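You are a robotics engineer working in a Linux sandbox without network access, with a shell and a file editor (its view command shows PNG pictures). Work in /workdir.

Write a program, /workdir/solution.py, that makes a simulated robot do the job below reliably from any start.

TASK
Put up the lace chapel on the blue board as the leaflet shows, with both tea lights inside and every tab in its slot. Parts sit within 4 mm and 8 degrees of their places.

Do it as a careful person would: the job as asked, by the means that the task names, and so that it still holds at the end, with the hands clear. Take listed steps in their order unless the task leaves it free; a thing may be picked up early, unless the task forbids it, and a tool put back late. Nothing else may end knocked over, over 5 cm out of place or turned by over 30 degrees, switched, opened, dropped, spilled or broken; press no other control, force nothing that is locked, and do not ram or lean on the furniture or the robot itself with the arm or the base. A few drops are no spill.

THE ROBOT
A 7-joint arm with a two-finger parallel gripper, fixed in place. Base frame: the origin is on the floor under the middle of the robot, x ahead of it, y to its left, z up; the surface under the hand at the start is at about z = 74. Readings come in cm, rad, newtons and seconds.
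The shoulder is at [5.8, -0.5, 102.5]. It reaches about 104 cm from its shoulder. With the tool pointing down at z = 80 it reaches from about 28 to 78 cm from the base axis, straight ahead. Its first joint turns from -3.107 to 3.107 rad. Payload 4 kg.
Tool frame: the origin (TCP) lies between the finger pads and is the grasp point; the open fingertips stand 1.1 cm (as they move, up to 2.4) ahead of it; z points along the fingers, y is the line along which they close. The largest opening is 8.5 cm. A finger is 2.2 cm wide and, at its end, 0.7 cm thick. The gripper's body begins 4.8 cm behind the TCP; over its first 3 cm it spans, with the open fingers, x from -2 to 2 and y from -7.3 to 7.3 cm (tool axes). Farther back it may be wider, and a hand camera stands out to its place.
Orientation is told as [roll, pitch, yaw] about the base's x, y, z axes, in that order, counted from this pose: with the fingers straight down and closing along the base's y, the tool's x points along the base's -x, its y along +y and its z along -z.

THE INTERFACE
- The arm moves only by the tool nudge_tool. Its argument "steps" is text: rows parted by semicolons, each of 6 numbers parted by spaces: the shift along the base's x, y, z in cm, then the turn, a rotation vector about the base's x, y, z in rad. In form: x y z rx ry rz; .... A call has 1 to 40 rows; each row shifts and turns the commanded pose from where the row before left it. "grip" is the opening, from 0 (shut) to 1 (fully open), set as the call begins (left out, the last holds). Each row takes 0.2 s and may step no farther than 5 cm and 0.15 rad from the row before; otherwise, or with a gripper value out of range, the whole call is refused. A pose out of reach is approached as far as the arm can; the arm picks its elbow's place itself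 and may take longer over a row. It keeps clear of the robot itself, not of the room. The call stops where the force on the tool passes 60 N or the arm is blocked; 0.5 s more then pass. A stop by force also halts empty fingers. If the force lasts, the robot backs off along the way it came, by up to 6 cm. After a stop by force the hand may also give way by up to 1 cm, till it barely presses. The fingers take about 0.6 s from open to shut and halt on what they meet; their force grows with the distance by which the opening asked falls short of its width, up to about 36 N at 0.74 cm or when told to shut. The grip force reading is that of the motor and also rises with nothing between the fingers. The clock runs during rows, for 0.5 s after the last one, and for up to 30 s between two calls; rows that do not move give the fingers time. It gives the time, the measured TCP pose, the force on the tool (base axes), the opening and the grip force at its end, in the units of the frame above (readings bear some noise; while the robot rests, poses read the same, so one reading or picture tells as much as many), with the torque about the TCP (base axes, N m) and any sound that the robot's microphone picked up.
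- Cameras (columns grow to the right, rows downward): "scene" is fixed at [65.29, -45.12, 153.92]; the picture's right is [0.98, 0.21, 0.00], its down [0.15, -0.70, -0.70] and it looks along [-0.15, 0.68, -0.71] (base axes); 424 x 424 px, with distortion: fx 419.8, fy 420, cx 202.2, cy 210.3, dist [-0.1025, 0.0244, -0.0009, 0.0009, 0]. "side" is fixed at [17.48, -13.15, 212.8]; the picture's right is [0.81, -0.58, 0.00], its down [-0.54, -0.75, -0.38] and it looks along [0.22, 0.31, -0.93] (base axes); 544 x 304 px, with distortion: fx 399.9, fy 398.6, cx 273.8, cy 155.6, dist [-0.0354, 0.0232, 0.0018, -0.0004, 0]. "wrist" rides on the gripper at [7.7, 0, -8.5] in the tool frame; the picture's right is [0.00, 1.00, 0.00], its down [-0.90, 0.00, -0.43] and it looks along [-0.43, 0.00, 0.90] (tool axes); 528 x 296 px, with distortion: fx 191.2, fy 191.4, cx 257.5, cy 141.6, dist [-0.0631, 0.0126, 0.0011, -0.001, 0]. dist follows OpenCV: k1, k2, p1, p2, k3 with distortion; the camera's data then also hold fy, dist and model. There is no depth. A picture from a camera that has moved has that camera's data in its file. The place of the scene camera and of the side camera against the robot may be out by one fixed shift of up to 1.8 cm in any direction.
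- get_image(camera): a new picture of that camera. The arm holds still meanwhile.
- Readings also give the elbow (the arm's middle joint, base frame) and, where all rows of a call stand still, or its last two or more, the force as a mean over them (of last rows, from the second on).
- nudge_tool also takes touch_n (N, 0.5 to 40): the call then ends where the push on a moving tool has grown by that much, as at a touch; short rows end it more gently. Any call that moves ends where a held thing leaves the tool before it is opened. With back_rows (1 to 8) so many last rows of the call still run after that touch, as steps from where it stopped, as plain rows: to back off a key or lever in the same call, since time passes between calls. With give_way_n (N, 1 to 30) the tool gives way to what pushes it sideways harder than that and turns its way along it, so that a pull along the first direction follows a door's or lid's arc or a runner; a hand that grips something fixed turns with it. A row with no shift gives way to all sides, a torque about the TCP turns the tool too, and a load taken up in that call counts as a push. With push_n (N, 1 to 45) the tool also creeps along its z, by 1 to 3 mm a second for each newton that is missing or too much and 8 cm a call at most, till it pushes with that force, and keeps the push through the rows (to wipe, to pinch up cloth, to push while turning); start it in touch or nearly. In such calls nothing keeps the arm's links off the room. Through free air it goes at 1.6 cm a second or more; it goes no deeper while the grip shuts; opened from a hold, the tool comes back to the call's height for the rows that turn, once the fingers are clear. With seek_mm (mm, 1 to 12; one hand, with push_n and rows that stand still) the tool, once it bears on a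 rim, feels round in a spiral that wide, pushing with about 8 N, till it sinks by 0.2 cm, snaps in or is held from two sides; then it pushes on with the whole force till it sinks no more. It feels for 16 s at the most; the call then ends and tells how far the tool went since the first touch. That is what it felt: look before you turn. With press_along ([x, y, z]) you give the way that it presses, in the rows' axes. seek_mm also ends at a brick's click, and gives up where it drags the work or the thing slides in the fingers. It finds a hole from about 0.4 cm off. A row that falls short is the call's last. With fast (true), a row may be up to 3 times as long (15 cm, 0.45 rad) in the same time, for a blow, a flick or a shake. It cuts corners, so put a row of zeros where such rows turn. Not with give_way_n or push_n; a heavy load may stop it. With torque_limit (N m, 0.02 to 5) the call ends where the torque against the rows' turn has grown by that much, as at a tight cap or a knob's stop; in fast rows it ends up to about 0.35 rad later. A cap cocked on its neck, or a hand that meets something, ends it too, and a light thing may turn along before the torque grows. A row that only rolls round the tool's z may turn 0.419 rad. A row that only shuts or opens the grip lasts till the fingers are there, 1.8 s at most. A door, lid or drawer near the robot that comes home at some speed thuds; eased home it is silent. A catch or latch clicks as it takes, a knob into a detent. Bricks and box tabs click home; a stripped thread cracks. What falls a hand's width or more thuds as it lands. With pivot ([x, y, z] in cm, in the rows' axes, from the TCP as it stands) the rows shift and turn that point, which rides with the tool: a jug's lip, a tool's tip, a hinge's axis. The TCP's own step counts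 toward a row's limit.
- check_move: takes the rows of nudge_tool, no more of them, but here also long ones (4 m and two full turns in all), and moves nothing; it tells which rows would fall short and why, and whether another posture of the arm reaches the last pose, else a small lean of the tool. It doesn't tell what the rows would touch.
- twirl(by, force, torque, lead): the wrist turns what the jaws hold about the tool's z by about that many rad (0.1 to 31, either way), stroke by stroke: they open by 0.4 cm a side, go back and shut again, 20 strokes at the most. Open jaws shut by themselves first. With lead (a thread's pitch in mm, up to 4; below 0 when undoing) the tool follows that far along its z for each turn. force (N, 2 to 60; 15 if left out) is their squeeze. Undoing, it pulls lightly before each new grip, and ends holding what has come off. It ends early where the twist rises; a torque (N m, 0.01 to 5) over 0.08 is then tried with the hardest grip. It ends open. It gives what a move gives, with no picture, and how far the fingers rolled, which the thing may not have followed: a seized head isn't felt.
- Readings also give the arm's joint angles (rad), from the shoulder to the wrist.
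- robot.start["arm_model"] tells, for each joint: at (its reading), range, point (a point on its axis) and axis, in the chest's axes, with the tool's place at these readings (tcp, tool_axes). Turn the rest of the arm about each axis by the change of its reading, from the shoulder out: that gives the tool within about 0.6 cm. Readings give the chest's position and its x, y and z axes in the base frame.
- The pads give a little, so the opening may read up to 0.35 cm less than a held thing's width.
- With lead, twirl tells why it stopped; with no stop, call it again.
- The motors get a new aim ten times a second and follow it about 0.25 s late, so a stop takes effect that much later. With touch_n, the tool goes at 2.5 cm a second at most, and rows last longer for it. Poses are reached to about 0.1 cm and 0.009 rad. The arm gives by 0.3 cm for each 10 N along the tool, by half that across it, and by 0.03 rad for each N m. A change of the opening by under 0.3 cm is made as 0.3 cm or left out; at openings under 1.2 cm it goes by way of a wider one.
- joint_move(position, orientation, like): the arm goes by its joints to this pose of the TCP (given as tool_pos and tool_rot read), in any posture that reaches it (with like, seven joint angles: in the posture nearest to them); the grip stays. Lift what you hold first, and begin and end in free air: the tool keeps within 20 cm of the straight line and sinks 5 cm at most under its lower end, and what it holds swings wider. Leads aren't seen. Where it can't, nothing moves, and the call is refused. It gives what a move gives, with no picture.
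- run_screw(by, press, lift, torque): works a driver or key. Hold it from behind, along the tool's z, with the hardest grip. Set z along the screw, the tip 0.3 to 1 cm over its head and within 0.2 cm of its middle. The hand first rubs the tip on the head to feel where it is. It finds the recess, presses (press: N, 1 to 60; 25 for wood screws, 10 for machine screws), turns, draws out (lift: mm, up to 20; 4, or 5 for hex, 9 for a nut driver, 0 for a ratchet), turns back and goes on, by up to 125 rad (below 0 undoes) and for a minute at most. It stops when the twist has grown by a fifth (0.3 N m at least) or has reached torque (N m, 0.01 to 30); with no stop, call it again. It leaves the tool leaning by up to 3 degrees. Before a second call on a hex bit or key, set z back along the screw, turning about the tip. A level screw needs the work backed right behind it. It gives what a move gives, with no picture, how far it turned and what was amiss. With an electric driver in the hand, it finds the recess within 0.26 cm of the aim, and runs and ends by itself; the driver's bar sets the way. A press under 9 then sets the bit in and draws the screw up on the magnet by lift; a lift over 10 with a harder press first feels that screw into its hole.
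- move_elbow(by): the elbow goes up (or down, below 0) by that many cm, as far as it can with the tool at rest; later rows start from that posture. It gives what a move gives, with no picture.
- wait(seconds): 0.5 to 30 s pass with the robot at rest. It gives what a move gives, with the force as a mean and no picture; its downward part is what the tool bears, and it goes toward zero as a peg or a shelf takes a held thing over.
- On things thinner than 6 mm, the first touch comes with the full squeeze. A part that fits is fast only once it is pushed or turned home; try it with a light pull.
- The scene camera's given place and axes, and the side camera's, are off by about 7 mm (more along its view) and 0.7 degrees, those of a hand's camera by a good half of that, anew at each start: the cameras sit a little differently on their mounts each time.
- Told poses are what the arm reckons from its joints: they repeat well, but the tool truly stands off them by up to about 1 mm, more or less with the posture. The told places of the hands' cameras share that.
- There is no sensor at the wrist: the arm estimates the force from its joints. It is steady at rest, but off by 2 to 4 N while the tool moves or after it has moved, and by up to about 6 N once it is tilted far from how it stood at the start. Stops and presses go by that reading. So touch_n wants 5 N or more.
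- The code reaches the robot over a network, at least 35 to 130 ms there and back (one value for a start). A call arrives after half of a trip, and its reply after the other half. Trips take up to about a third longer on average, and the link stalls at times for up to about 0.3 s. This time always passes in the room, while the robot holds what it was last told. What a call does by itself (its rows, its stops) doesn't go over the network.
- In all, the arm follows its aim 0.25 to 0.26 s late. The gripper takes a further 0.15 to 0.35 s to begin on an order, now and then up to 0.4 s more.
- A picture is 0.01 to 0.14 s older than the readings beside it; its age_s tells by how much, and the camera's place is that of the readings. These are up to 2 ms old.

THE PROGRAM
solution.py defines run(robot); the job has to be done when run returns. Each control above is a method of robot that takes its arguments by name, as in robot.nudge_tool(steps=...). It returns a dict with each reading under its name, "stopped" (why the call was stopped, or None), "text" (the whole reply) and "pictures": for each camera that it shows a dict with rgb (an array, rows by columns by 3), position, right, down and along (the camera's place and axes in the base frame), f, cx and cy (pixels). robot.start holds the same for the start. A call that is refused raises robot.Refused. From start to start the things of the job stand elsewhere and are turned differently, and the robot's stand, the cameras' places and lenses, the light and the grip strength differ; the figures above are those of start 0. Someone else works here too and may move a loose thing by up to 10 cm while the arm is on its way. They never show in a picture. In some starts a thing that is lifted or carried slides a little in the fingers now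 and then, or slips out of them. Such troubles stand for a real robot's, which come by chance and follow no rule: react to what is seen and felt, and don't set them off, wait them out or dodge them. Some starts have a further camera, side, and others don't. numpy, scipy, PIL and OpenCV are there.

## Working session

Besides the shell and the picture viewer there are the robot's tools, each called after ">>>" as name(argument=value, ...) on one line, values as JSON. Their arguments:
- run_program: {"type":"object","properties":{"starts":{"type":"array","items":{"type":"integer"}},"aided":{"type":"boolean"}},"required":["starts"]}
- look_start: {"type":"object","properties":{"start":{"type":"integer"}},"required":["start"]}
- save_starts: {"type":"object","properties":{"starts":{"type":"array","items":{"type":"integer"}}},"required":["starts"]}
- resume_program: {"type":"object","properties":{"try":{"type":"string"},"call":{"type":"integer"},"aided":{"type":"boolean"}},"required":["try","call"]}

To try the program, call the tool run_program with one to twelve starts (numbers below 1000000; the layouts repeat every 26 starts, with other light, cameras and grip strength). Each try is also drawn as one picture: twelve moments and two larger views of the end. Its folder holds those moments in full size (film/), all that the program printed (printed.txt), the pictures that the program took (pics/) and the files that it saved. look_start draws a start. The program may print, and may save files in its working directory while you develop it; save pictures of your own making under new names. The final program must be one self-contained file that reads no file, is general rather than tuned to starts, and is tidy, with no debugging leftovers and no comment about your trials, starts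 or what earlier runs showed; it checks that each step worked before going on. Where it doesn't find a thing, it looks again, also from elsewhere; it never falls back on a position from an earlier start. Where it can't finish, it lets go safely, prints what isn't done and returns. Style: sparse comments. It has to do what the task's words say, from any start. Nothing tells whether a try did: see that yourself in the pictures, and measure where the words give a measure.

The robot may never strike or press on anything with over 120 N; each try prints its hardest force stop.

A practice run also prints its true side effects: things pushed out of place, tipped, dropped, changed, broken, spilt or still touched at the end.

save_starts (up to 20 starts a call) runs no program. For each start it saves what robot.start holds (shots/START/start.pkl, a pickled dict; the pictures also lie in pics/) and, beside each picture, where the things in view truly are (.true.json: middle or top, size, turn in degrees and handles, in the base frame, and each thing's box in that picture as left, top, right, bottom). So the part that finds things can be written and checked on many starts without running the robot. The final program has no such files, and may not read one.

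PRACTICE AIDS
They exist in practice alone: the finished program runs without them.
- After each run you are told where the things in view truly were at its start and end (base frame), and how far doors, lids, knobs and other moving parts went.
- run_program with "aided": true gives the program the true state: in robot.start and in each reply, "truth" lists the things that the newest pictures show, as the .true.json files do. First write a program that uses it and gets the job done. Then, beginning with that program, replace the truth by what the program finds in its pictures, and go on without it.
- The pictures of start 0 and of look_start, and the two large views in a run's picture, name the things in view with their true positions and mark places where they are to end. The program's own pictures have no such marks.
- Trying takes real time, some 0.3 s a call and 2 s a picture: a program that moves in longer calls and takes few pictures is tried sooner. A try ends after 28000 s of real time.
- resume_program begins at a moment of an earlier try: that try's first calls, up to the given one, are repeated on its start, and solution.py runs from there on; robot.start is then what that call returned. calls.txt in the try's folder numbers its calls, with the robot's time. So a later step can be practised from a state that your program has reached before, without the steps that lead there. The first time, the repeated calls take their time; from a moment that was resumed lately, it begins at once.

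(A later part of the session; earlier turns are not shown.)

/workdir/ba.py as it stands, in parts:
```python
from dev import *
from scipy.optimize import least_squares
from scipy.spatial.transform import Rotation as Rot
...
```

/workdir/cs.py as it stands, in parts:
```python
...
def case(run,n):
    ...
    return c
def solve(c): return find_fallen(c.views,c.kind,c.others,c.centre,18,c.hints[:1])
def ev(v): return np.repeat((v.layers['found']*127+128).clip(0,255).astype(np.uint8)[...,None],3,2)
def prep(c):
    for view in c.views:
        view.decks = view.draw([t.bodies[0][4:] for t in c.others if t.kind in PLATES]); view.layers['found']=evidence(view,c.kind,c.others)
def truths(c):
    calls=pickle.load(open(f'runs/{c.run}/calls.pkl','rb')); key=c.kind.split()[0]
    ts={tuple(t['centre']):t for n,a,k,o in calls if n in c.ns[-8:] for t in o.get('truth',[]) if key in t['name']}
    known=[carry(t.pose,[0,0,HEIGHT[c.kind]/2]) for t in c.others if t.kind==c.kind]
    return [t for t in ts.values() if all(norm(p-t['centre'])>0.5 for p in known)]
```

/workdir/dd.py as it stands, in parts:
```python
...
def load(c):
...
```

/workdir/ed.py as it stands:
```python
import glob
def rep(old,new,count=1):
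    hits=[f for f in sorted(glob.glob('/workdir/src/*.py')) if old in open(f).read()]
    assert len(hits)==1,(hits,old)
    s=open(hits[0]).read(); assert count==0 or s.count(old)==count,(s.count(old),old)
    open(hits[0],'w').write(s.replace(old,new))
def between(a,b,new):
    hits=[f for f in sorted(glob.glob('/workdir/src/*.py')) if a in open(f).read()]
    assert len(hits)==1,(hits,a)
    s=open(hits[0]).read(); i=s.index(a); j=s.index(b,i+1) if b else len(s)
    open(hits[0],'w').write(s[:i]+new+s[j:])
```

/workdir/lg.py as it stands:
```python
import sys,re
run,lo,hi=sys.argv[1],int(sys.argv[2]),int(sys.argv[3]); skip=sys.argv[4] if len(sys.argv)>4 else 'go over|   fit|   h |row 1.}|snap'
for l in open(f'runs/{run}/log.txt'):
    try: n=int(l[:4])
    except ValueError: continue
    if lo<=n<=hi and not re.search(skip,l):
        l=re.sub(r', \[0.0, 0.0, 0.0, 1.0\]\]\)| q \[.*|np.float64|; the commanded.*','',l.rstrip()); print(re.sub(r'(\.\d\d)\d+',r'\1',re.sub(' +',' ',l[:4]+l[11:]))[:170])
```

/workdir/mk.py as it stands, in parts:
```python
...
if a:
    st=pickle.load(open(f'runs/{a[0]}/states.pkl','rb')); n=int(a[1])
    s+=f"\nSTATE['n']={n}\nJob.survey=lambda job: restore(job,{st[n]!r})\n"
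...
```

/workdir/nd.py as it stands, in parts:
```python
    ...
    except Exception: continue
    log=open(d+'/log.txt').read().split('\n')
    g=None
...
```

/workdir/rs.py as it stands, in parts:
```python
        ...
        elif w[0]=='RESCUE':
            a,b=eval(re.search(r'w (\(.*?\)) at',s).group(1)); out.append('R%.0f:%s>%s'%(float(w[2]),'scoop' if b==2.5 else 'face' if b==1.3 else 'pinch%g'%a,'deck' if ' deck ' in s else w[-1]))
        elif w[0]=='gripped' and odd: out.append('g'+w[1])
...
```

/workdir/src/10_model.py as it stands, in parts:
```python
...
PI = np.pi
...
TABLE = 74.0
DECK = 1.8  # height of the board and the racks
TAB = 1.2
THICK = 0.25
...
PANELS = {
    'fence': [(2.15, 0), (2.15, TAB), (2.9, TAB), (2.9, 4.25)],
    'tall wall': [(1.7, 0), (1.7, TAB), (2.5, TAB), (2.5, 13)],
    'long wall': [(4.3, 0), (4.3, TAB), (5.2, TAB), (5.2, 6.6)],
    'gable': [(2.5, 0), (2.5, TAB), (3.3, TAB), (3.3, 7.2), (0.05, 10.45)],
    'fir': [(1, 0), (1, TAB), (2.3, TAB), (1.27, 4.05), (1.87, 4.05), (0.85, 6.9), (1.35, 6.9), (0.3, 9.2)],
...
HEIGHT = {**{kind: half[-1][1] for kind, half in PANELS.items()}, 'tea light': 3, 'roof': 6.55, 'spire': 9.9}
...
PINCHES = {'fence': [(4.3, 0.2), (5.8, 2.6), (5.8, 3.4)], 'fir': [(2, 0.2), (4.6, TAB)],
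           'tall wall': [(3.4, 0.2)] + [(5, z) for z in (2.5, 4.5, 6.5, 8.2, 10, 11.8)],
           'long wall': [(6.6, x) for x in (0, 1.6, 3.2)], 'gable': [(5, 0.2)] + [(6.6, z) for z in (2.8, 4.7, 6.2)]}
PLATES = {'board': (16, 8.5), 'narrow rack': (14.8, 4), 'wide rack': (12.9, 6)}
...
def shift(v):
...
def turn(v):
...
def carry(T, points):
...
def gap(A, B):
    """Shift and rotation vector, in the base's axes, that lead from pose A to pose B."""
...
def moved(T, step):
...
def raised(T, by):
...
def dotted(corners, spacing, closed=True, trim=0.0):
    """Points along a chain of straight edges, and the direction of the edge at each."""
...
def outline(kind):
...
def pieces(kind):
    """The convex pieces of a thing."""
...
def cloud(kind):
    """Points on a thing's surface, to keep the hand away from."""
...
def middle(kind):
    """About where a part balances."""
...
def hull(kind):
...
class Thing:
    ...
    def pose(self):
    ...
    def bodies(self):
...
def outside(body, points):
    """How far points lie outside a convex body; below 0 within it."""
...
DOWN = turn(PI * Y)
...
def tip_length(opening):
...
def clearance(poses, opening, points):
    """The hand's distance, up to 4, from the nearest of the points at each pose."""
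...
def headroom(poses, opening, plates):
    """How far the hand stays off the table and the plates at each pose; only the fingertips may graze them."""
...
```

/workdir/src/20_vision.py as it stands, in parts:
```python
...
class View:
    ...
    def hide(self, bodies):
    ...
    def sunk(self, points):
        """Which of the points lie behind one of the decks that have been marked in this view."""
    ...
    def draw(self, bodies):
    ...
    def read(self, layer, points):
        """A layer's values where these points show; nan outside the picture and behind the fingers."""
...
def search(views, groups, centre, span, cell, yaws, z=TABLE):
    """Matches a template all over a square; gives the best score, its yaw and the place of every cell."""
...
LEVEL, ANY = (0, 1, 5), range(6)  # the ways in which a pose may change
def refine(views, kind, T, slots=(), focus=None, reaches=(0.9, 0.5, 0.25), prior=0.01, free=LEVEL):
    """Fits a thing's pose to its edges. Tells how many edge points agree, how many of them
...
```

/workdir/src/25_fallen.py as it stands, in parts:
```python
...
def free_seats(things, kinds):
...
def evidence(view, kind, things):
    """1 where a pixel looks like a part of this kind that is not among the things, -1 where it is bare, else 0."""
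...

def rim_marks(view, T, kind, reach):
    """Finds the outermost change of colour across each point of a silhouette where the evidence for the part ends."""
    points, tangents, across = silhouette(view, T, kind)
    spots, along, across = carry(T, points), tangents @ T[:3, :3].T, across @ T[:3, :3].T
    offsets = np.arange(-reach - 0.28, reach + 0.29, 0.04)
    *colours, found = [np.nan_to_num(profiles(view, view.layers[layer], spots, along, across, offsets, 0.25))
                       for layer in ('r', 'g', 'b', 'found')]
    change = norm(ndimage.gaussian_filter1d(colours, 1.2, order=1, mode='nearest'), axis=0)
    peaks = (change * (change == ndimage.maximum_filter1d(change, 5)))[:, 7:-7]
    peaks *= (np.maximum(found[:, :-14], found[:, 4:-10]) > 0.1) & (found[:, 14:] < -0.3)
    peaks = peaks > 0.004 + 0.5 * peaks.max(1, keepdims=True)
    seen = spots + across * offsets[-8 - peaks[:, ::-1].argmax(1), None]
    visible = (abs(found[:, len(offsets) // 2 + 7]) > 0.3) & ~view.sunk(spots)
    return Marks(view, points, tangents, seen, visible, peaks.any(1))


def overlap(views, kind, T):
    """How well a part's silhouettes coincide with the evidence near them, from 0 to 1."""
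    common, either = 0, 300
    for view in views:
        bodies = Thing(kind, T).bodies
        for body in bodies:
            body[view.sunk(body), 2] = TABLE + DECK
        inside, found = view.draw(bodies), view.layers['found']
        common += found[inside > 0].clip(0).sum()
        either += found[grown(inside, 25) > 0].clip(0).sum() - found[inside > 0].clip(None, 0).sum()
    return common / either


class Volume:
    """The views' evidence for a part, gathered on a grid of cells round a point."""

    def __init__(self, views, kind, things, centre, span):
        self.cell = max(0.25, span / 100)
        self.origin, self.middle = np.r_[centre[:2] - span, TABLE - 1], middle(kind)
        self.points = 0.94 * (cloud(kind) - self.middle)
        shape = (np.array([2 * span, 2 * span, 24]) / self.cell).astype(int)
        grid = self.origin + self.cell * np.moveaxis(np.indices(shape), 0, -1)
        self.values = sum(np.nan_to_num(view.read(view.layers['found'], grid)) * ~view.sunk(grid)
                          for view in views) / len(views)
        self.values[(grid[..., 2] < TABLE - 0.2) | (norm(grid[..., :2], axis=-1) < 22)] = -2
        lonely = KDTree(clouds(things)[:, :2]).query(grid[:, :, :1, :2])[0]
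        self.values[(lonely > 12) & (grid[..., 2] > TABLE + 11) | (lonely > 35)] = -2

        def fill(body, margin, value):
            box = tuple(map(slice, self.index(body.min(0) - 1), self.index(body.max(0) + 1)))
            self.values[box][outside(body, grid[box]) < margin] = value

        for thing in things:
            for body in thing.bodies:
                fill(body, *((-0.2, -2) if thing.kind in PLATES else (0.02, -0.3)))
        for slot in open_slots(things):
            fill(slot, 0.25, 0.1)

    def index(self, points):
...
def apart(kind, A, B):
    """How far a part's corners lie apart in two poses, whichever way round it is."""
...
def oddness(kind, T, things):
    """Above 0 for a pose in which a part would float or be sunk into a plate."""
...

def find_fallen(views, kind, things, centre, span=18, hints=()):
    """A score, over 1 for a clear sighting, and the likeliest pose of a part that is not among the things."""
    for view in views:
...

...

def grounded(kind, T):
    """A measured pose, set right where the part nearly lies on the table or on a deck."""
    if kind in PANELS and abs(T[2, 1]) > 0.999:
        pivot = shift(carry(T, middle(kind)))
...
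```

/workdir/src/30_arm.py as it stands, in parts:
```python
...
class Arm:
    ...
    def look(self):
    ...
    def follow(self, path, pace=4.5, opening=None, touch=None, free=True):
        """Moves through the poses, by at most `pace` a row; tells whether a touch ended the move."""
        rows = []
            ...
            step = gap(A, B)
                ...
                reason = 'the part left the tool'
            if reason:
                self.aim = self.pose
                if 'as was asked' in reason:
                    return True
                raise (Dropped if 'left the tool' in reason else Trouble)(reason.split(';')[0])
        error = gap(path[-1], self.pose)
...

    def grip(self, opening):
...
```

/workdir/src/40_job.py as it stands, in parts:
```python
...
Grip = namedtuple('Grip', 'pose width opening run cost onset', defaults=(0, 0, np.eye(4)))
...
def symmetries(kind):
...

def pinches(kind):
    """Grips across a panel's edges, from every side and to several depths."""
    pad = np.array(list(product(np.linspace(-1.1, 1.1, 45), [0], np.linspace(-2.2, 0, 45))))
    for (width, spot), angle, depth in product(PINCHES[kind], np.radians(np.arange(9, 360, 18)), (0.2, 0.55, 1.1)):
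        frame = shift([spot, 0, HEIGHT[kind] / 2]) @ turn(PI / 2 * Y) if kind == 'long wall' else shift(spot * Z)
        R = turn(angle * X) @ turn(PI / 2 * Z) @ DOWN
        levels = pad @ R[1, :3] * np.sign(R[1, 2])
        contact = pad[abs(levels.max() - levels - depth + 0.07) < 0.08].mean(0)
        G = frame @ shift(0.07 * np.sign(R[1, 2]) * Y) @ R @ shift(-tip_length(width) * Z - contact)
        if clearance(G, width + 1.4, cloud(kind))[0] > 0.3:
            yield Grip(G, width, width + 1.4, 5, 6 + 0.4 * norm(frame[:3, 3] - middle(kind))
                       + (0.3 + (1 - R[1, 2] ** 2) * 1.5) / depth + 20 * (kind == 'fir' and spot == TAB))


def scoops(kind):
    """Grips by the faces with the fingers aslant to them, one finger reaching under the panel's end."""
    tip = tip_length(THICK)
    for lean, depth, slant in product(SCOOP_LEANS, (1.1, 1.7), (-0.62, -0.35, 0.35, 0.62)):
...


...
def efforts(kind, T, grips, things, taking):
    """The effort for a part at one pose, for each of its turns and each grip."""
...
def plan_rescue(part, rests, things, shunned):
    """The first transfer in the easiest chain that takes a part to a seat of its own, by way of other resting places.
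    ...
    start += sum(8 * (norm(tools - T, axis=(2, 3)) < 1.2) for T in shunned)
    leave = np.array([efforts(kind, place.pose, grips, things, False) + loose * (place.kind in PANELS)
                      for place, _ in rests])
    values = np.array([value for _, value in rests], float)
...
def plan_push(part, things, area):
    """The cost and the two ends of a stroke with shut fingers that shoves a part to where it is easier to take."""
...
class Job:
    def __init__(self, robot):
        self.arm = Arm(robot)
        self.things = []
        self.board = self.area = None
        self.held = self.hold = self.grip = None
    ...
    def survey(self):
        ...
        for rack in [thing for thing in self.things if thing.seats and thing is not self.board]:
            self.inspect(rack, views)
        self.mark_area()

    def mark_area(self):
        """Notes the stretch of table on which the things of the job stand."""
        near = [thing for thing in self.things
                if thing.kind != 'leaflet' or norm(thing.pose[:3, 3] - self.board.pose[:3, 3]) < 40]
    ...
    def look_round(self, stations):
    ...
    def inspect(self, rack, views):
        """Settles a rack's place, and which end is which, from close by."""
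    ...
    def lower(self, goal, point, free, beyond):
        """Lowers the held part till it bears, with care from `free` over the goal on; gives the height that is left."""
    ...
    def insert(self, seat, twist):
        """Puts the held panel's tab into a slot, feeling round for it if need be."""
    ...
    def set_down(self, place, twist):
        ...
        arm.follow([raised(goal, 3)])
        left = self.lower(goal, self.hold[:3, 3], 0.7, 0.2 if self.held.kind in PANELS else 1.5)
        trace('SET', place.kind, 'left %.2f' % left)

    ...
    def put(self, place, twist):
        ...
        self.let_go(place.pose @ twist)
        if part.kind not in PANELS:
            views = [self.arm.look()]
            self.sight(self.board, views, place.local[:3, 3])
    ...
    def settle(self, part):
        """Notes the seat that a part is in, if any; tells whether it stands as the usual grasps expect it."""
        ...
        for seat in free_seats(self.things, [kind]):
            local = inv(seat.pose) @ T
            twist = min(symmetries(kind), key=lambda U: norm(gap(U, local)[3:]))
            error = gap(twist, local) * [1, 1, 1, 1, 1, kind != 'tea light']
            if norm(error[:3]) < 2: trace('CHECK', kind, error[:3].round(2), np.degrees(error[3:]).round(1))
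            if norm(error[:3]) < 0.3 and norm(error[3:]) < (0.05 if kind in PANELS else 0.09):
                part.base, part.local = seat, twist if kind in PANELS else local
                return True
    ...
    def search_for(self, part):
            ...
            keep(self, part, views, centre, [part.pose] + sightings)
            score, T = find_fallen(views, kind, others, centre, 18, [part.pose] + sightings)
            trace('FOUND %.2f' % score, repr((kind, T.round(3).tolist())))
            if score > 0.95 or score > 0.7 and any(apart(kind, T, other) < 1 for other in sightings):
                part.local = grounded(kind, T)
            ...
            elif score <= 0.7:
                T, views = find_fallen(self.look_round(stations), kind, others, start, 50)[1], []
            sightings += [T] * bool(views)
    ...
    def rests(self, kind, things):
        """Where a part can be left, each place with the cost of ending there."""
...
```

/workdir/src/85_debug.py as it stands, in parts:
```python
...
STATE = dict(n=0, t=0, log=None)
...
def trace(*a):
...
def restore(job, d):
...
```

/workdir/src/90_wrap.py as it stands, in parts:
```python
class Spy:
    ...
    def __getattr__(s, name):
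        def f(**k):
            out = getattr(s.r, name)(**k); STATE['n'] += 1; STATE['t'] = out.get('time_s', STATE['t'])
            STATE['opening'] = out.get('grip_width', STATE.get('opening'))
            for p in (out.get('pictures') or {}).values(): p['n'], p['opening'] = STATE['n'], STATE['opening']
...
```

View /workdir/v/a.png

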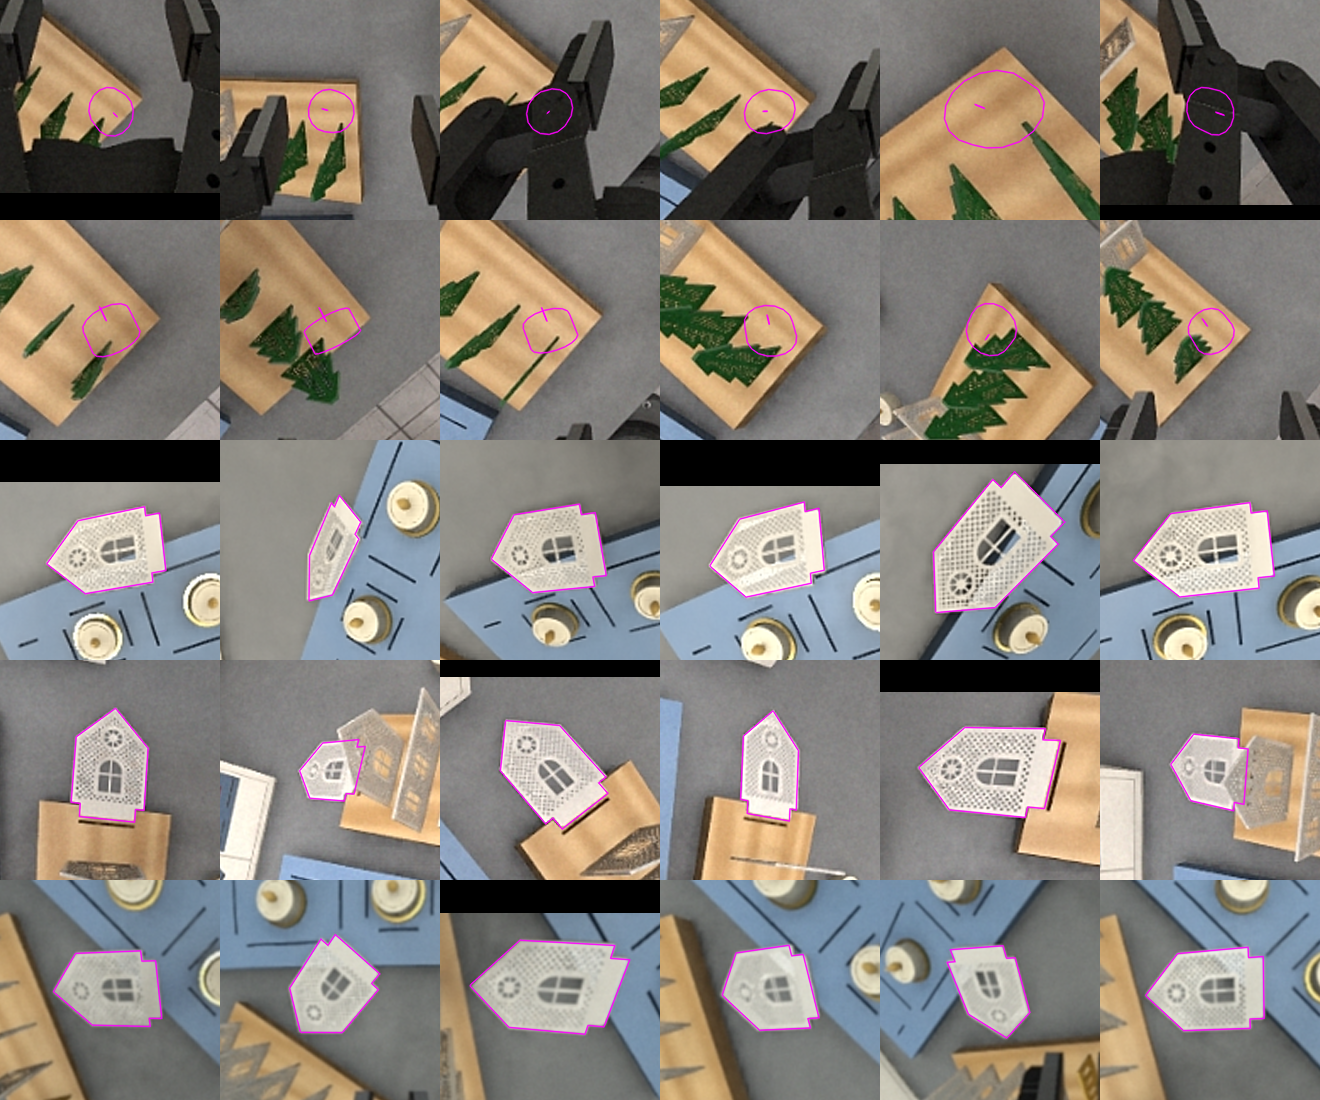

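```bash
cd /workdir; cat > pg.py <<'EOF'
from cs import *
import re
# pinch geometry: how deep each pad reaches past the panel's mid-plane, and the room to the floor
for d in sorted(glob.glob('runs/'+sys.argv[1])):
    calls={n:(k,o) for n,a,k,o in pickle.load(open(d+'/calls.pkl','rb'))}; st=pickle.load(open(d+'/states.pkl','rb')); r=None; cnt=0
    for l in open(d+'/log.txt'):
        s=l[12:]
        if s.startswith('RESCUE'): r=(int(l[:4]),s)
        if s.startswith('=='): r=None
        if r and (s.startswith('gripped') or s.startswith('TROUBLE')):
            w=eval(re.search(r'w (\(.*?\)) at',r[1]).group(1))[0]; n=int(l[:4]); m=r[0]; at=re.search(r'at (\[.*?\])',r[1]).group(1); r=None
            if w in(0.25,3.55,1.45) or cnt>9: continue
            cnt+=1; j=Job.__new__(Job); j.arm=Arm.__new__(Arm); restore(j,st[m]); o=calls[n][1]; T=P(o)
            part=min([t for t in j.things if t.astray],key=lambda t:norm(t.pose[:3,3]-T[:3,3])); nrm=part.pose[:3,1]*np.sign(part.pose[2,1])
            tl=tip_length(o['grip_width']); deep=[-((carry(T,[(x,sd*w/2,tl) for x in(-1.1,1.1)])-part.pose[:3,3])@nrm).min() for sd in(1,-1)]
            print(d[-3:],n,part.kind[:4],w,'got %.2f'%o['grip_width'],'ok ' if abs(o['grip_width']-w)<.15 and s[0]=='g' else 'BAD','tilt %.0f roll %.0f pitch %.0f'%(np.degrees(np.arccos(nrm[2])),np.degrees(np.arcsin(T[2,1])),np.degrees(np.arccos(-T[:3,2]@nrm))),'deep',np.round(deep,2),'room %.2f'%headroom(T[None],o['grip_width'],[t for t in j.things if t.kind in PLATES])[0],'F',o['force'][2],re.sub(' +',' ',at))
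EOF
python3 pg.py '02[23]_*'
```

```text
102 132 gabl 6.6 got 6.60 ok  tilt 0 roll 0 pitch 9 deep [0.11 0.16] room 0.17 F 2.8 [ 0. -1.7 5. ]
102 781 fir 2 got 2.00 ok  tilt 0 roll 0 pitch 9 deep [0.11 0.11] room 0.16 F 2.2 [ 0. 2.3 -0. ]
108 574 fir 2 got 2.00 ok  tilt 39 roll 38 pitch 9 deep [0.23 0.23] room 0.36 F -0.9 [ 0. 2.3 -0. ]
111 314 tall 5 got 5.01 ok  tilt 0 roll -0 pitch 9 deep [0.09 0.09] room 0.18 F 3.5 [0. 2. 6.2]
112 181 gabl 6.6 got 6.32 BAD tilt 25 roll 24 pitch 9 deep [0.22 0.22] room 0.10 F 0.5 [ 0. -1.7 5. ]
112 204 gabl 6.6 got 6.16 BAD tilt 25 roll -25 pitch 9 deep [0.27 0.25] room 0.11 F -0.9 [-0. 1.7 5. ]
112 226 gabl 6.6 got 6.24 BAD tilt 25 roll 24 pitch 9 deep [0.27 0.28] room 0.34 F -1.5 [ 0. -1.7 3.1]
112 250 gabl 6.6 got 6.24 BAD tilt 27 roll -25 pitch 9 deep [0.28 0.32] room 0.25 F -1.0 [0. 1.7 2.5]
112 274 gabl 5 got 4.64 BAD tilt 25 roll 25 pitch 9 deep [0.27 0.28] room 0.99 F -1.6 [ 0. -2. 0.5]
112 297 gabl 5 got 4.49 BAD tilt 25 roll -24 pitch 9 deep [0.26 0.27] room 0.88 F -1.6 [ 0. 2. -0.1]
112 319 gabl 5 got 4.91 ok  tilt 24 roll 23 pitch 45 deep [0.26 0.25] room 0.92 F -0.8 [ 0. -2. -0.5]
112 346 gabl 6.6 got 6.59 ok  tilt 22 roll 21 pitch 9 deep [0.11 0.1 ] room 0.10 F 0.5 [ 0. -1.7 6.5]
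114 609 fenc 5.8 got 5.76 ok  tilt 3 roll 1 pitch 9 deep [0.2  0.18] room 0.17 F -0.3 [ 0. -1.9 2.9]
115 897 gabl 5 got 4.65 BAD tilt 12 roll -1 pitch 27 deep [0.29 0.28] room 0.26 F 0.8 [-0. 2.1 0.1]
115 920 gabl 5 got 4.65 BAD tilt 12 roll 2 pitch 27 deep [0.26 0.26] room 0.28 F 0.5 [ 0. -2.1 0.1]
115 944 gabl 5 got 4.65 BAD tilt 12 roll 1 pitch 27 deep [0.3  0.31] room 0.22 F 0.6 [ 0. -2.1 0.1]
115 968 gabl 5 got 4.65 BAD tilt 12 roll -1 pitch 27 deep [0.31 0.31] room 0.23 F 1.3 [-0. 2.1 0.1]
115 991 gabl 5 got 4.65 BAD tilt 13 roll 0 pitch 27 deep [0.2  0.19] room 0.55 F 0.8 [ 0. -2.1 0.1]
115 1014 gabl 5 got 4.65 BAD tilt 12 roll -0 pitch 27 deep [0.16 0.15] room 0.41 F 0.6 [-0. 2.1 0.1]
115 1037 gabl 5 got 4.65 BAD tilt 12 roll 0 pitch 27 deep [0.29 0.31] room 0.26 F -0.5 [ 0. -2.1 0.1]
115 1061 gabl 6.6 got 6.60 ok  tilt 10 roll 9 pitch 27 deep [0.11 0.12] room 0.13 F 1.9 [-0. 1.8 6.3]
115 1182 gabl 6.6 got 6.60 ok  tilt 0 roll 0 pitch 9 deep [0.2  0.21] room 0.48 F 2.3 [ 0. -1.7 5. ]
115 1368 tall 5 got 4.59 BAD tilt 17 roll -4 pitch 9 deep [0.27 0.26] room 1.41 F -0.6 [-0. -2. 6.2]
116 234 long 6.6 got 6.53 ok  tilt 0 roll 0 pitch 9 deep [0.06 0.07] room 0.20 F 3.2 [-0.3 1.7 3.3]
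116 568 fenc 5.8 got 5.80 ok  tilt 0 roll -0 pitch 9 deep [0.08 0.08] room 0.19 F 4.6 [ 0. -1.9 2.9]
116 778 fenc 5.8 got 5.51 BAD tilt 5 roll -1 pitch 9 deep [0.15 0.14] room 0.20 F 3.2 [0. 1.9 2.3]
116 801 fenc 5.8 got 5.80 ok  tilt 0 roll -0 pitch 9 deep [0.08 0.08] room 0.19 F 1.3 [ 0. -1.9 2.9]
116 2311 fir 2 got 1.83 BAD tilt 0 roll 0 pitch 27 deep [0.11 0.11] room 0.16 F 3.5 [ 0. -2.4 -0. ]
116 2334 fir 2 got 1.97 ok  tilt 0 roll -0 pitch 27 deep [0.09 0.09] room 0.19 F 3.0 [-0. 2.4 -0. ]
118 239 gabl 6.6 got 6.60 ok  tilt 0 roll 0 pitch 9 deep [0.09 0.09] room 0.19 F 2.6 [ 0. -1.7 5. ]
118 309 gabl 6.6 got 6.27 BAD tilt 18 roll -12 pitch 9 deep [0.22 0.22] room 0.57 F -0.6 [ 0. -1.7 3.1]
118 332 gabl 6.6 got 6.60 ok  tilt 18 roll -12 pitch 27 deep [0.27 0.28] room 0.17 F -1.7 [ 0. -1.8 4.8]
118 471 gabl 5 got 5.01 ok  tilt 19 roll -20 pitch 9 deep [0.22 0.2 ] room 0.10 F -2.8 [-0. -2. -0.1]
119 276 tall 5 got 5.01 ok  tilt 35 roll 11 pitch 9 deep [0.23 0.22] room 2.88 F 1.3 [ 0. -2. 2.8]
119 312 tall 5 got 5.01 ok  tilt 0 roll 0 pitch 9 deep [0.14 0.15] room 0.13 F 2.0 [0. 2. 6.2]
120 376 tall 5 got 4.99 ok  tilt 0 roll 0 pitch 9 deep [0.09 0.1 ] room 0.17 F 3.4 [0. 2. 6.2]
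120 985 fenc 5.8 got 5.45 BAD tilt 14 roll -14 pitch 9 deep [0.16 0.18] room 0.12 F 0.6 [-0. -1.9 3.1]
121 375 tall 5 got 5.02 ok  tilt 0 roll 0 pitch 9 deep [0.12 0.13] room 0.14 F 2.1 [-0. 2. 6.8]
122 408 tall 5 got 4.99 ok  tilt 0 roll 0 pitch 9 deep [0.26 0.26] room 3.15 F 0.4 [ 0. -2. 6.8]
122 732 fenc 5.8 got 5.81 ok  tilt 3 roll -1 pitch 9 deep [0.16 0.15] room 0.20 F -1.1 [ 0. -1.9 2.9]
123 449 fenc 5.8 got 5.80 ok  tilt 0 roll 0 pitch 9 deep [0.1  0.11] room 0.16 F 3.0 [ 0. -1.9 2.9]
```

```bash
cd /workdir; python3 lg.py 023_start116 665 690 | cut -c1-210; python3 cc.py 023_start116 'range(668,678)' board | cut -c1-150; python3 lg.py 023_start114 641 668 'go over|   fit|row 1.}|snap' | cut -c1-150;  python3 cc.py 023_start114 'range(648,660)' fence | grep -o "^6.. \|('lace fence', \[3[0-4].[^)]*)" | tr '\n' ' '
```

```text
 665 sight board n 1349 support 447.0 share 1.00 [ 57.7 20.19 -47.09] moved [-0. 0. -0.01]
 665 sight wide rack n 1397 support 615.0 share 0.98 [72.63 -4.11 40.1 ] moved [ 0.02 -0.01 0.01]
 665 FOUND 0.77 ('fence', [[-0.68, -0.72, -0.03, 61.45], [0.72, -0.68, -0.04, 7.28], [0.00, -0.05, 0.99, 74.36]
 665 CHECK fence [-0.01 -0.17 -0.23] [-3.1 -0.2 0.5]
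 665 RESCUE cost 0.3 = pick 0.1 (own 0.0) put 0.1 then 0.0 w (0.25, 1.3) at [-0. 0. 4.1] dir [ 0. 0. -1.] to fence board
 671 gripped 0.23 [-0.02 -0.03 0.01 -0.00 0.00 -0.00] [-0.3 0.6 0.2]
 675 sight board n 21 support 1.0 share 0.07 [ 57.78 20.27 -46.54] moved [-0. 0.11 0.55]
 675 others [([57.42, 20.53, -46.05], [18.0, 1.0, 0.07]), ([60.14, 17.67, -46.02], [72.0, 30.0, 0.86]), ([60.16, 17.69, -46.15], [72.0, 30.0, 0.86]), ([70.73, 17.5, -135.
 675 MOVED board [ 2.68 -2.45 0. -0. -0. 0.02]
 677 sight board n 64 support 29.0 share 0.97 [ 60.11 17.65 -46. ] moved [-0. -0.04 0.02]
 679 sight board n 50 support 22.0 share 0.88 [ 60.09 17.68 -45.96] moved [-0.03 0.01 0.03]
 687 TRY fence 0 0 left 0.65
668 nudge 6 [-0.03  0.03 -8.62] {} [61.14, 6.95, 83.35] [-1.9, 0.0, -0.3] 1.28 0.0  
669 nudge 1 [-0.   -0.    0.01] {} [61.15, 6.97, 83.4] [-2.4, -0.2, -0.2] 1.28 0.1  
670 nudge 2 [ 0.18  0.19 -4.99] {'touch_n': 8} [61.28, 7.12, 78.31] [-0.5, 0.2, -0.1] 1.28 0.1  
671 nudge 3 [0. 0. 0.] {'grip': 0.0} [61.28, 7.09, 78.43] [-0.3, 0.6, 0.2] 0.23 25.1  
672 nudge 5 [0.  0.  2.5] {} [61.28, 7.09, 80.97] [-1.7, 0.0, -5.6] 0.23 25.5  
673 [('blue slotted board', [57.8, 20.1, 76.4], 5, [73.9, 79.0])]
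674 nudge 7 [ 0.03  0.05 11.1 ] {} [61.37, 7.14, 92.27] [-1.4, -0.3, -0.3] 0.23 25.1  
675 [('blue slotted board', [60.1, 17.7, 75.1], 0, [74.0, 76.2])]
676 nudge 3 [ 2.67 -2.44 -0.05] {} [63.97, 4.71, 91.91] [-2.2, -0.2, -0.8] 0.23 25.0  
677 [('blue slotted board', [60.1, 17.7, 75.1], 0, [74.0, 76.2])]
 641 sight narrow rack n 781 support 242.0 share 0.68 [43.29 -6.76 1.84] moved [ 0.05 0.02 -0.16]
 641 FOUND 1.77 ('fence', [[0.88, 0.00, -0.46, 56.40], [0.46, 0.04, 0.88, -4.96], [0.02, -0.99, 0.03, 75.86]
 641 RESCUE cost 12.6 = pick 12.1 (own 10.2) put 0.5 then 0.0 w (0.25, 2.5) at [-3.5 0. 5.4] dir [ 0.43 0. -0.9 ] to fence board
 647 jam 0.8 [-0.4 2.1 7.2]
 648 gripped 0.24 [-0.03 -0.05 -0.06 -0.00 0.00 0.00] [-1.8 0.5 0.6]
 652 sight board n 81 support 30.0 share 1.00 [ 46.32 -27.42 -156.52] moved [-0.04 -0.01 -0.02]
 654 sight board n 63 support 29.0 share 1.00 [ 46.33 -27.41 -156.58] moved [-0.01 0. -0.06]
 657 h 1.43 lag -0.07 push 0.0 err [0.07 0.08]
 658 h 1.23 lag -0.07 push 0.3 err [ 0. -0.]
 659 h 1.03 lag -0.10 push 0.8 err [0.01 0.02]
 660 h 0.83 lag -0.10 push 0.8 err [-0.02 0.02]
 661 h 0.63 lag 0.01 push 3.7 err [-0.02 -0.02]
 662 h 0.43 lag 0.16 push 7.1 err [-0.01 -0.04]
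 663 h 0.23 lag 0.18 push 7.3 err [-0.11 -0.07]
 664 h 0.03 lag 0.23 push 8.5 err [-0.15 -0.13]
 664 TRY fence 0 0 left 0.27
648  649  650  651  652  ('lace fence', [33.0, -26.5, 89.0], 6, [86.6, 91.4]) 653  654  ('lace fence', [33.0, -26.4, 82.2], 6, [79.8, 84.6]) 655  656  657  658  659  
```

```bash
cd /workdir; cat > /tmp/p4.py <<'EOF'
import sys; sys.path.insert(0,'/workdir')
from ed import *
rep("from scipy.optimize import least_squares","from scipy.optimize import least_squares, linprog")
rep("for layer in ('r', 'g', 'b', 'found')]","for layer in ('r', 'g', 'b', kind)]")
rep("inside, found = view.draw(bodies), view.layers['found']","inside, found = view.draw(bodies), view.layers[kind]")
rep("""def rim_marks(view""",'''def mark_evidence(views, kind, things):
    for view in views:
        view.decks = view.draw([thing.bodies[0][4:] for thing in things if thing.kind in PLATES])
        view.hide([body for thing in things if thing.kind in ('roof', 'spire', 'leaflet') for body in thing.bodies])
        view.layers[kind] = evidence(view, kind, things)


def rim_marks(view''')
rep('''"""The views' evidence for a part, gathered on a grid of cells round a point."""

    def __init__(self, views, kind, things, centre, span):''','''"""The views' evidence for a part, less that of earlier views, gathered on a grid of cells round a point."""

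    def __init__(self, views, earlier, kind, things, centre, span):''')
rep("""        self.values = sum(np.nan_to_num(view.read(view.layers['found'], grid)) * ~view.sunk(grid)
                          for view in views) / len(views)
""","""        now, before = [sum(np.nan_to_num(view.read(view.layers[kind], grid)) * ~view.sunk(grid) / len(group)
                           for view in group) for group in (views, earlier)]
        self.values = now - np.maximum(before, 0)
""")
between("def find_fallen(","\n\ndef grounded",'''def find_fallen(views, earlier, kind, things, centre, span=18, hints=()):
    """A score, over 1 for a clear sighting, and the likeliest pose of a part that is not among the things.
    What already showed in the earlier views is something else."""
    mark_evidence(views, kind, things)
    volume = Volume(views, earlier, kind, things, centre, span)
    pivot = shift(np.concatenate(pieces(kind)).max(0) * Z / 2)
    seats = [seat.pose for seat in free_seats(things, [kind])]

    def fitted(T):
        T, count, _, share = refine(views, kind, T, reaches=(0.8, 0.5, 0.3, 0.2, 0.15), prior=0.3, free=ANY)
        score = share * min(1, count / 80) + overlap(views, kind, T)
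        if kind == 'tea light':
            score *= 0.8 + 0.4 * np.mean([np.nan_to_num(view.read('yellow', carry(T, [2.4 * Z]))) for view in views])
        score += 0.25 * any(apart(kind, T, seat) < 0.5 for seat in seats)
        score -= oddness(kind, T, things) + overlap(earlier, kind, T)
        trace('   fit %.2f' % score, count, round(share, 2), T[:3, 3].round(1), T[:3, 2].round(2), 'old %.2f' % overlap(earlier, kind, T))
        return score, T

    def best(poses, count):
        guesses = []
        for T in sorted(poses, key=lambda T: oddness(kind, T, things) - overlap(views, kind, T)):
            if len(guesses) < count and all(apart(kind, T, other) > 0.8 for other in guesses):
                guesses.append(T)
        first = max(map(fitted, guesses), key=itemgetter(0))
        turned = [first[1] @ pivot @ turn(quarters * PI / 2 * Y) @ inv(pivot) for quarters in range(4)]
        return max([first, *map(fitted, turned)], key=itemgetter(0))

    found = [best([*volume.guesses(), *hints, *[raised(T, 0.9) for T in seats]], 6)]
    found += [fitted(T) for T in seats if overlap(views, kind, T) > 0.2]
    if kind in PANELS:
        found.append(best(volume.guesses(TABLE) + volume.guesses(TABLE + DECK), 3))
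    return max(found, key=itemgetter(0))
''')
between("def grounded",None,'''def grounded(kind, T, things):
    """A measured pose, set right where the part nearly stands in a slot or lies on the table and the decks."""
    if kind in PANELS and abs(T[2, 1]) < 0.7:
        for seat in free_seats(things, [kind]):
            twist, error = seat_error(seat, T)
            if (abs(error) < [1.5, 0.3, 1, 0.12, 0.4, 0.1]).all():
                return seat.pose @ moved(twist, error * [1, 0, 1, 0, 1, 0])
        return T
    if kind == 'tea light' and abs(T[2, 2]) < 0.98:
        T = T @ turn(np.arctan2(T[2, 1], T[2, 0]) * Z)
    points = np.r_[dotted(outline(kind), 0.1)[0], cloud(kind)] if kind in PANELS else cloud(kind)
    points, pivot = carry(T, points) - (kind in PANELS) * THICK / 2 * Z, carry(T, middle(kind))
    decks = [outside(thing.bodies[0][4:, :2], points[:, :2]) < 0 for thing in things if thing.kind in PLATES]
    room = np.minimum(points[:, 2] - TABLE - DECK * np.any(decks, 0), 0.35)
    lever = np.c_[np.ones(len(points)), np.cross(points - pivot, Z)[:, :2] * (kind in PANELS)]
    fit = linprog(X, np.r_[-lever, lever], np.r_[room, np.full(len(room), 0.35)], bounds=(-1, 1))
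    if not fit.success or room.min() == 0.35:
        return T
    return shift(pivot + fit.x[0] * Z) @ turn(np.r_[fit.x[1:], 0] * (kind in PANELS)) @ shift(-pivot) @ T


def seat_error(seat, T):
    """The turn in which a part at this pose sits in a seat, and how far it is off, in the seat's axes."""
    local = inv(seat.pose) @ T
    twist = min(symmetries(seat.kind), key=lambda U: norm(gap(U, local)[3:]))
    return twist, gap(twist, local) * [1, 1, 1, 1, 1, seat.kind != 'tea light']
''')
rep("""            local = inv(seat.pose) @ T
            twist = min(symmetries(kind), key=lambda U: norm(gap(U, local)[3:]))
            error = gap(twist, local) * [1, 1, 1, 1, 1, kind != 'tea light']
""","""            twist, error = seat_error(seat, T)
""")
rep("twist if kind in PANELS else local","twist if kind in PANELS else inv(seat.pose) @ T")
rep("find_fallen(views, kind, others, centre, 18,","find_fallen(views, self.first_views, kind, others, centre, 18,")
rep("find_fallen(self.look_round(stations), kind,","find_fallen(self.look_round(stations), self.first_views, kind,")
rep("grounded(kind, T)\n","grounded(kind, T, others)\n")
rep("score > 0.95 or score > 0.7 and","score > 1.1 or score > 0.7 and")
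rep("""            self.inspect(rack, views)
        self.mark_area()
""","""            self.inspect(rack, views)
        self.mark_area()
        self.first_views = views
        for kind in HEIGHT:
            mark_evidence(views, kind, self.things)
""")
rep("""        self.things = []
        self.board""","""        self.things, self.first_views = [], []
        self.board""")
# follow: a late report of a lost load is no reason to stop
rep("""            if reason:
                self.aim = self.pose
""","""            if reason:
                self.aim = self.pose
                if 'left the tool' in reason and not self.load_width:
                    return self.follow(path, pace, opening, touch, free)
""")
rep("""        if part.kind not in PANELS:
            views = [self.arm.look()]""","""        if part.kind not in PANELS and not self.grip.run:
            views = [self.arm.look()]""")
# deep pinches: let go a little over the deck
rep("""    leave = np.array([efforts(kind, place.pose, grips, things, False) + loose * (place.kind in PANELS)
                      for place, _ in rests])""","""    leave = np.array([efforts(kind, raised(place.pose, 0.9 * (place.kind == 'deck')), grips, things, False)
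                      + loose * (place.kind in PANELS) for place, _ in rests])""")
rep("""        left = self.lower(goal, self.hold[:3, 3], 0.7, 0.2 if self.held.kind in PANELS else 1.5)
""","""        left = self.lower(goal, self.hold[:3, 3], *((1.3, 0.2) if self.held.kind in PANELS else (0.7, 1.5)))
""")
between("def pinches(kind)","\n\ndef scoops",'''def pinches(kind):
    """Grips across a panel's edges, from every side, to several depths, and also a little askew."""
    pad = np.array(list(product(np.linspace(-1.1, 1.1, 45), [0], np.linspace(-2.2, 0, 45))))
    styles = [(0.2, 0), (0.4, 0), (0.7, 0), (1.1, 0), (0.2, 0.22), (0.2, -0.22)]
    for (width, spot), angle, (depth, skew) in product(PINCHES[kind], np.radians(np.arange(9, 360, 18)), styles):
        frame = shift([spot, 0, HEIGHT[kind] / 2]) @ turn(PI / 2 * Y) if kind == 'long wall' else shift(spot * Z)
        R = turn(angle * X) @ turn(PI / 2 * Z) @ DOWN
        levels = pad @ R[1, :3] * np.sign(R[1, 2])
        contact = pad[abs(levels.max() - levels - depth - abs(skew) * width / 2 + 0.07) < 0.08].mean(0)
        G = frame @ turn(skew * Z) @ shift(0.07 * np.sign(R[1, 2]) * Y) @ R @ shift(-tip_length(width) * Z - contact)
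        if clearance(G, width + 1.4, cloud(kind))[0] > 0.3 and abs(R[1, 2]) > 3 * abs(skew):
            yield Grip(G, width, width + 1.4, 5, 4 + 0.4 * norm(frame[:3, 3] - middle(kind)) + 15 * abs(skew)
                       + (2.7 - 1.5 * R[1, 2] ** 2) / depth + 20 * (kind == 'fir' and spot == TAB))
''')
EOF
python3 /tmp/p4.py; python3 - <<'EOF'
s=open('cs.py').read()
s=s.replace("find_fallen(c.views,c.kind,","find_fallen(c.views,[],c.kind,").replace("def ev(v): return np.repeat((v.layers['found']*127","def ev(v): return np.repeat((v.layers[[k for k in HEIGHT if k in v.layers][0]]*127")
s=s[:s.index('def prep')]+"def prep(c): mark_evidence(c.views,c.kind,c.others)\n"+s[s.index('def truths'):]
open('cs.py','w').write(s)
EOF
cat > pr.py <<'EOF'
from cs import *
for run,n in eval(sys.argv[1]):
    c=case(run if isinstance(run,str) else f'*_start{run}',n); s,T=solve(c); U=grounded(c.kind,T,c.others); c.part.local=U; j=c.job
    z=lambda T:(lambda q:np.round([q.min(),q.max()],2))(carry(T,hull(c.kind))[:,2])
    print(run,n,c.kind,'%.2f'%s,z(T),'->',z(U),[(t['centre'][2],t['tilt']) for t in truths(c)],carry(U,[0,0,HEIGHT[c.kind]/2])[2].round(2),'%.0f'%np.degrees(np.arccos(U[2,2].clip(-1,1))),end=' ')
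    if j.settle(c.part): print('settled'); continue
    t0=time.time(); R=j.rests(c.kind,c.others); STATE['echo']=1; g,pl,tw=plan_rescue(c.part,R,c.others,[]); STATE['echo']=0
    if g.cost>50: print('   push %.0f'%plan_push(c.part,c.others,j.area)[0])
EOF
export OMP_NUM_THREADS=1; time (python3 pr.py "[(112,175),(115,891),(118,302),(116,771),(116,648)]" > o1.txt & python3 pr.py "[(121,535),(120,703),(114,683),(114,641),(113,81),(119,497)]" > o2.txt; wait); cat o1.txt o2.txt | tr -s ' '
```

```text
112 175 gable 1.44 [73.86 77.39] -> [74.01 77.13] [(75.5, 94)] 75.5 94 RESCUE cost 26.8 = pick 8.4 (own 7.8) put 0.1 then 18.2 w (6.6, 8.0) at [ 0. -1.5 2.6] dir [0. 0.99 0.16] to deck board
115 891 gable 1.60 [74.08 76.23] -> [74. 76.24] [(75.1, 101)] 75.12 101 RESCUE cost 47.6 = pick 28.1 (own 13.3) put 1.3 then 18.3 w (5, 6.4) at [-0. 2.1 0.1] dir [ 0. -0.89 0.45] to deck board
118 302 gable 1.77 [73.92 77.05] -> [74.01 76.74] [(75.2, 101)] 75.15 101 RESCUE cost 26.8 = pick 8.3 (own 6.5) put 0.3 then 18.2 w (6.6, 8.0) at [ 0. -1.2 2.6] dir [0. 0.99 0.16] to deck board
116 771 fence 1.84 [73.85 74.54] -> [74. 74.25] [(77.3, 3), (74.1, 90)] 74.12 90 RESCUE cost 29.0 = pick 10.5 (own 10.3) put 0.4 then 18.2 w (5.8, 7.199999999999999) at [ 0. -1.9 2.9] dir [0. 0.99 0.16] to deck narrow rack
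116 648 fence 2.04 [74.62 78.89] -> [74.62 78.89] [(76.8, 0)] 76.76 0 settled
121 535 fence 1.88 [75.73 76.04] -> [75.8 76.05] [(75.9, 90)] 75.93 90 RESCUE cost 95.4 = pick 75.0 (own 14.6) put 1.3 then 19.1 w (4.3, 5.699999999999999) at [ 0. -2.1 -0.6] dir [0. 0.71 0.71] to deck narrow rack
 push 114
120 703 fence 1.57 [74.92 80.2 ] -> [74.92 80.2 ] [(77.4, 14)] 77.48 13 RESCUE cost 0.1 = pick 0.1 (own 0.0) put 0.0 then 0.0 w (0.25, 1.3) at [-0. 0. 4.1] dir [ 0. 0. -1.] to fence board
114 683 fence 1.48 [75. 80.31] -> [75. 80.31] [(77.5, 14)] 77.57 13 RESCUE cost 0.6 = pick 0.3 (own 0.0) put 0.2 then 0.0 w (0.25, 1.3) at [-0. 0. 4.1] dir [ 0. 0. -1.] to fence board
114 641 fence 1.72 [75.72 76.19] -> [75.8 76.05] [(75.9, 90)] 75.93 90 RESCUE cost 12.6 = pick 12.1 (own 10.2) put 0.5 then 0.0 w (0.25, 2.5) at [-3.5 0. 5.4] dir [ 0.43 0. -0.9 ] to fence board
113 81 tea light 1.40 [73.82 77.74] -> [74. 77.86] [] 75.52 133 RESCUE cost 19.3 = pick 5.8 (own 5.2) put 1.3 then 12.2 w (3.55, 5.2) at [-1.6 0. -1.3] dir [0.75 0. 0.66] to table table
119 497 roof 1.79 [73.92 81.31] -> [74. 81.38] [] 78.14 12 RESCUE cost 0.2 = pick 0.2 (own 0.0) put 0.0 then 0.0 w (0.25, 1.3) at [-0. 0. 7.5] dir [ 0. 0. -1.] to roof board
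real	1m29.172s
user	2m36.187s
sys	0m5.927s
```

```bash
cd /workdir; grep -h -B7 "TROUBLE a pose" runs/023_*/log.txt | grep -v "   fit\|   h " | cut -c1-170 | tr -s ' ' | head -40; python3 - <<'EOF'
import pickle,glob
for d in sorted(glob.glob('runs/023_*')):
    for n,a,k,o in pickle.load(open(d+'/calls.pkl','rb')):
        if a=='nudge_tool' and 'out of reach' in o['text']: print(d[-3:],n,[l for l in o['text'].split('\n') if 'reach' in l][0][:150],o['joint angles'],o['tool_pos'])
EOF
```

```text
115 1232 out of reach, approached as far as the arm can: row 4 (row 4: joint 4, 6 at its end (1 is at the shoulder); short by 1.4 cm and 0.017 rad) [0.459, 1.037, -0.023, 0.028, 0.017, 2.063, -1.114] [63.38, 28.61, 108.19]
116 2631 out of reach, approached as far as the arm can: row 2 (row 2: joint 6 at its end (1 is at the shoulder); short by 1.1 cm and 0.0 rad) [1.525, 1.827, 1.257, 0.276, 0.054, 2.046, -0.379] [38.95, 45.68, 80.37]
```

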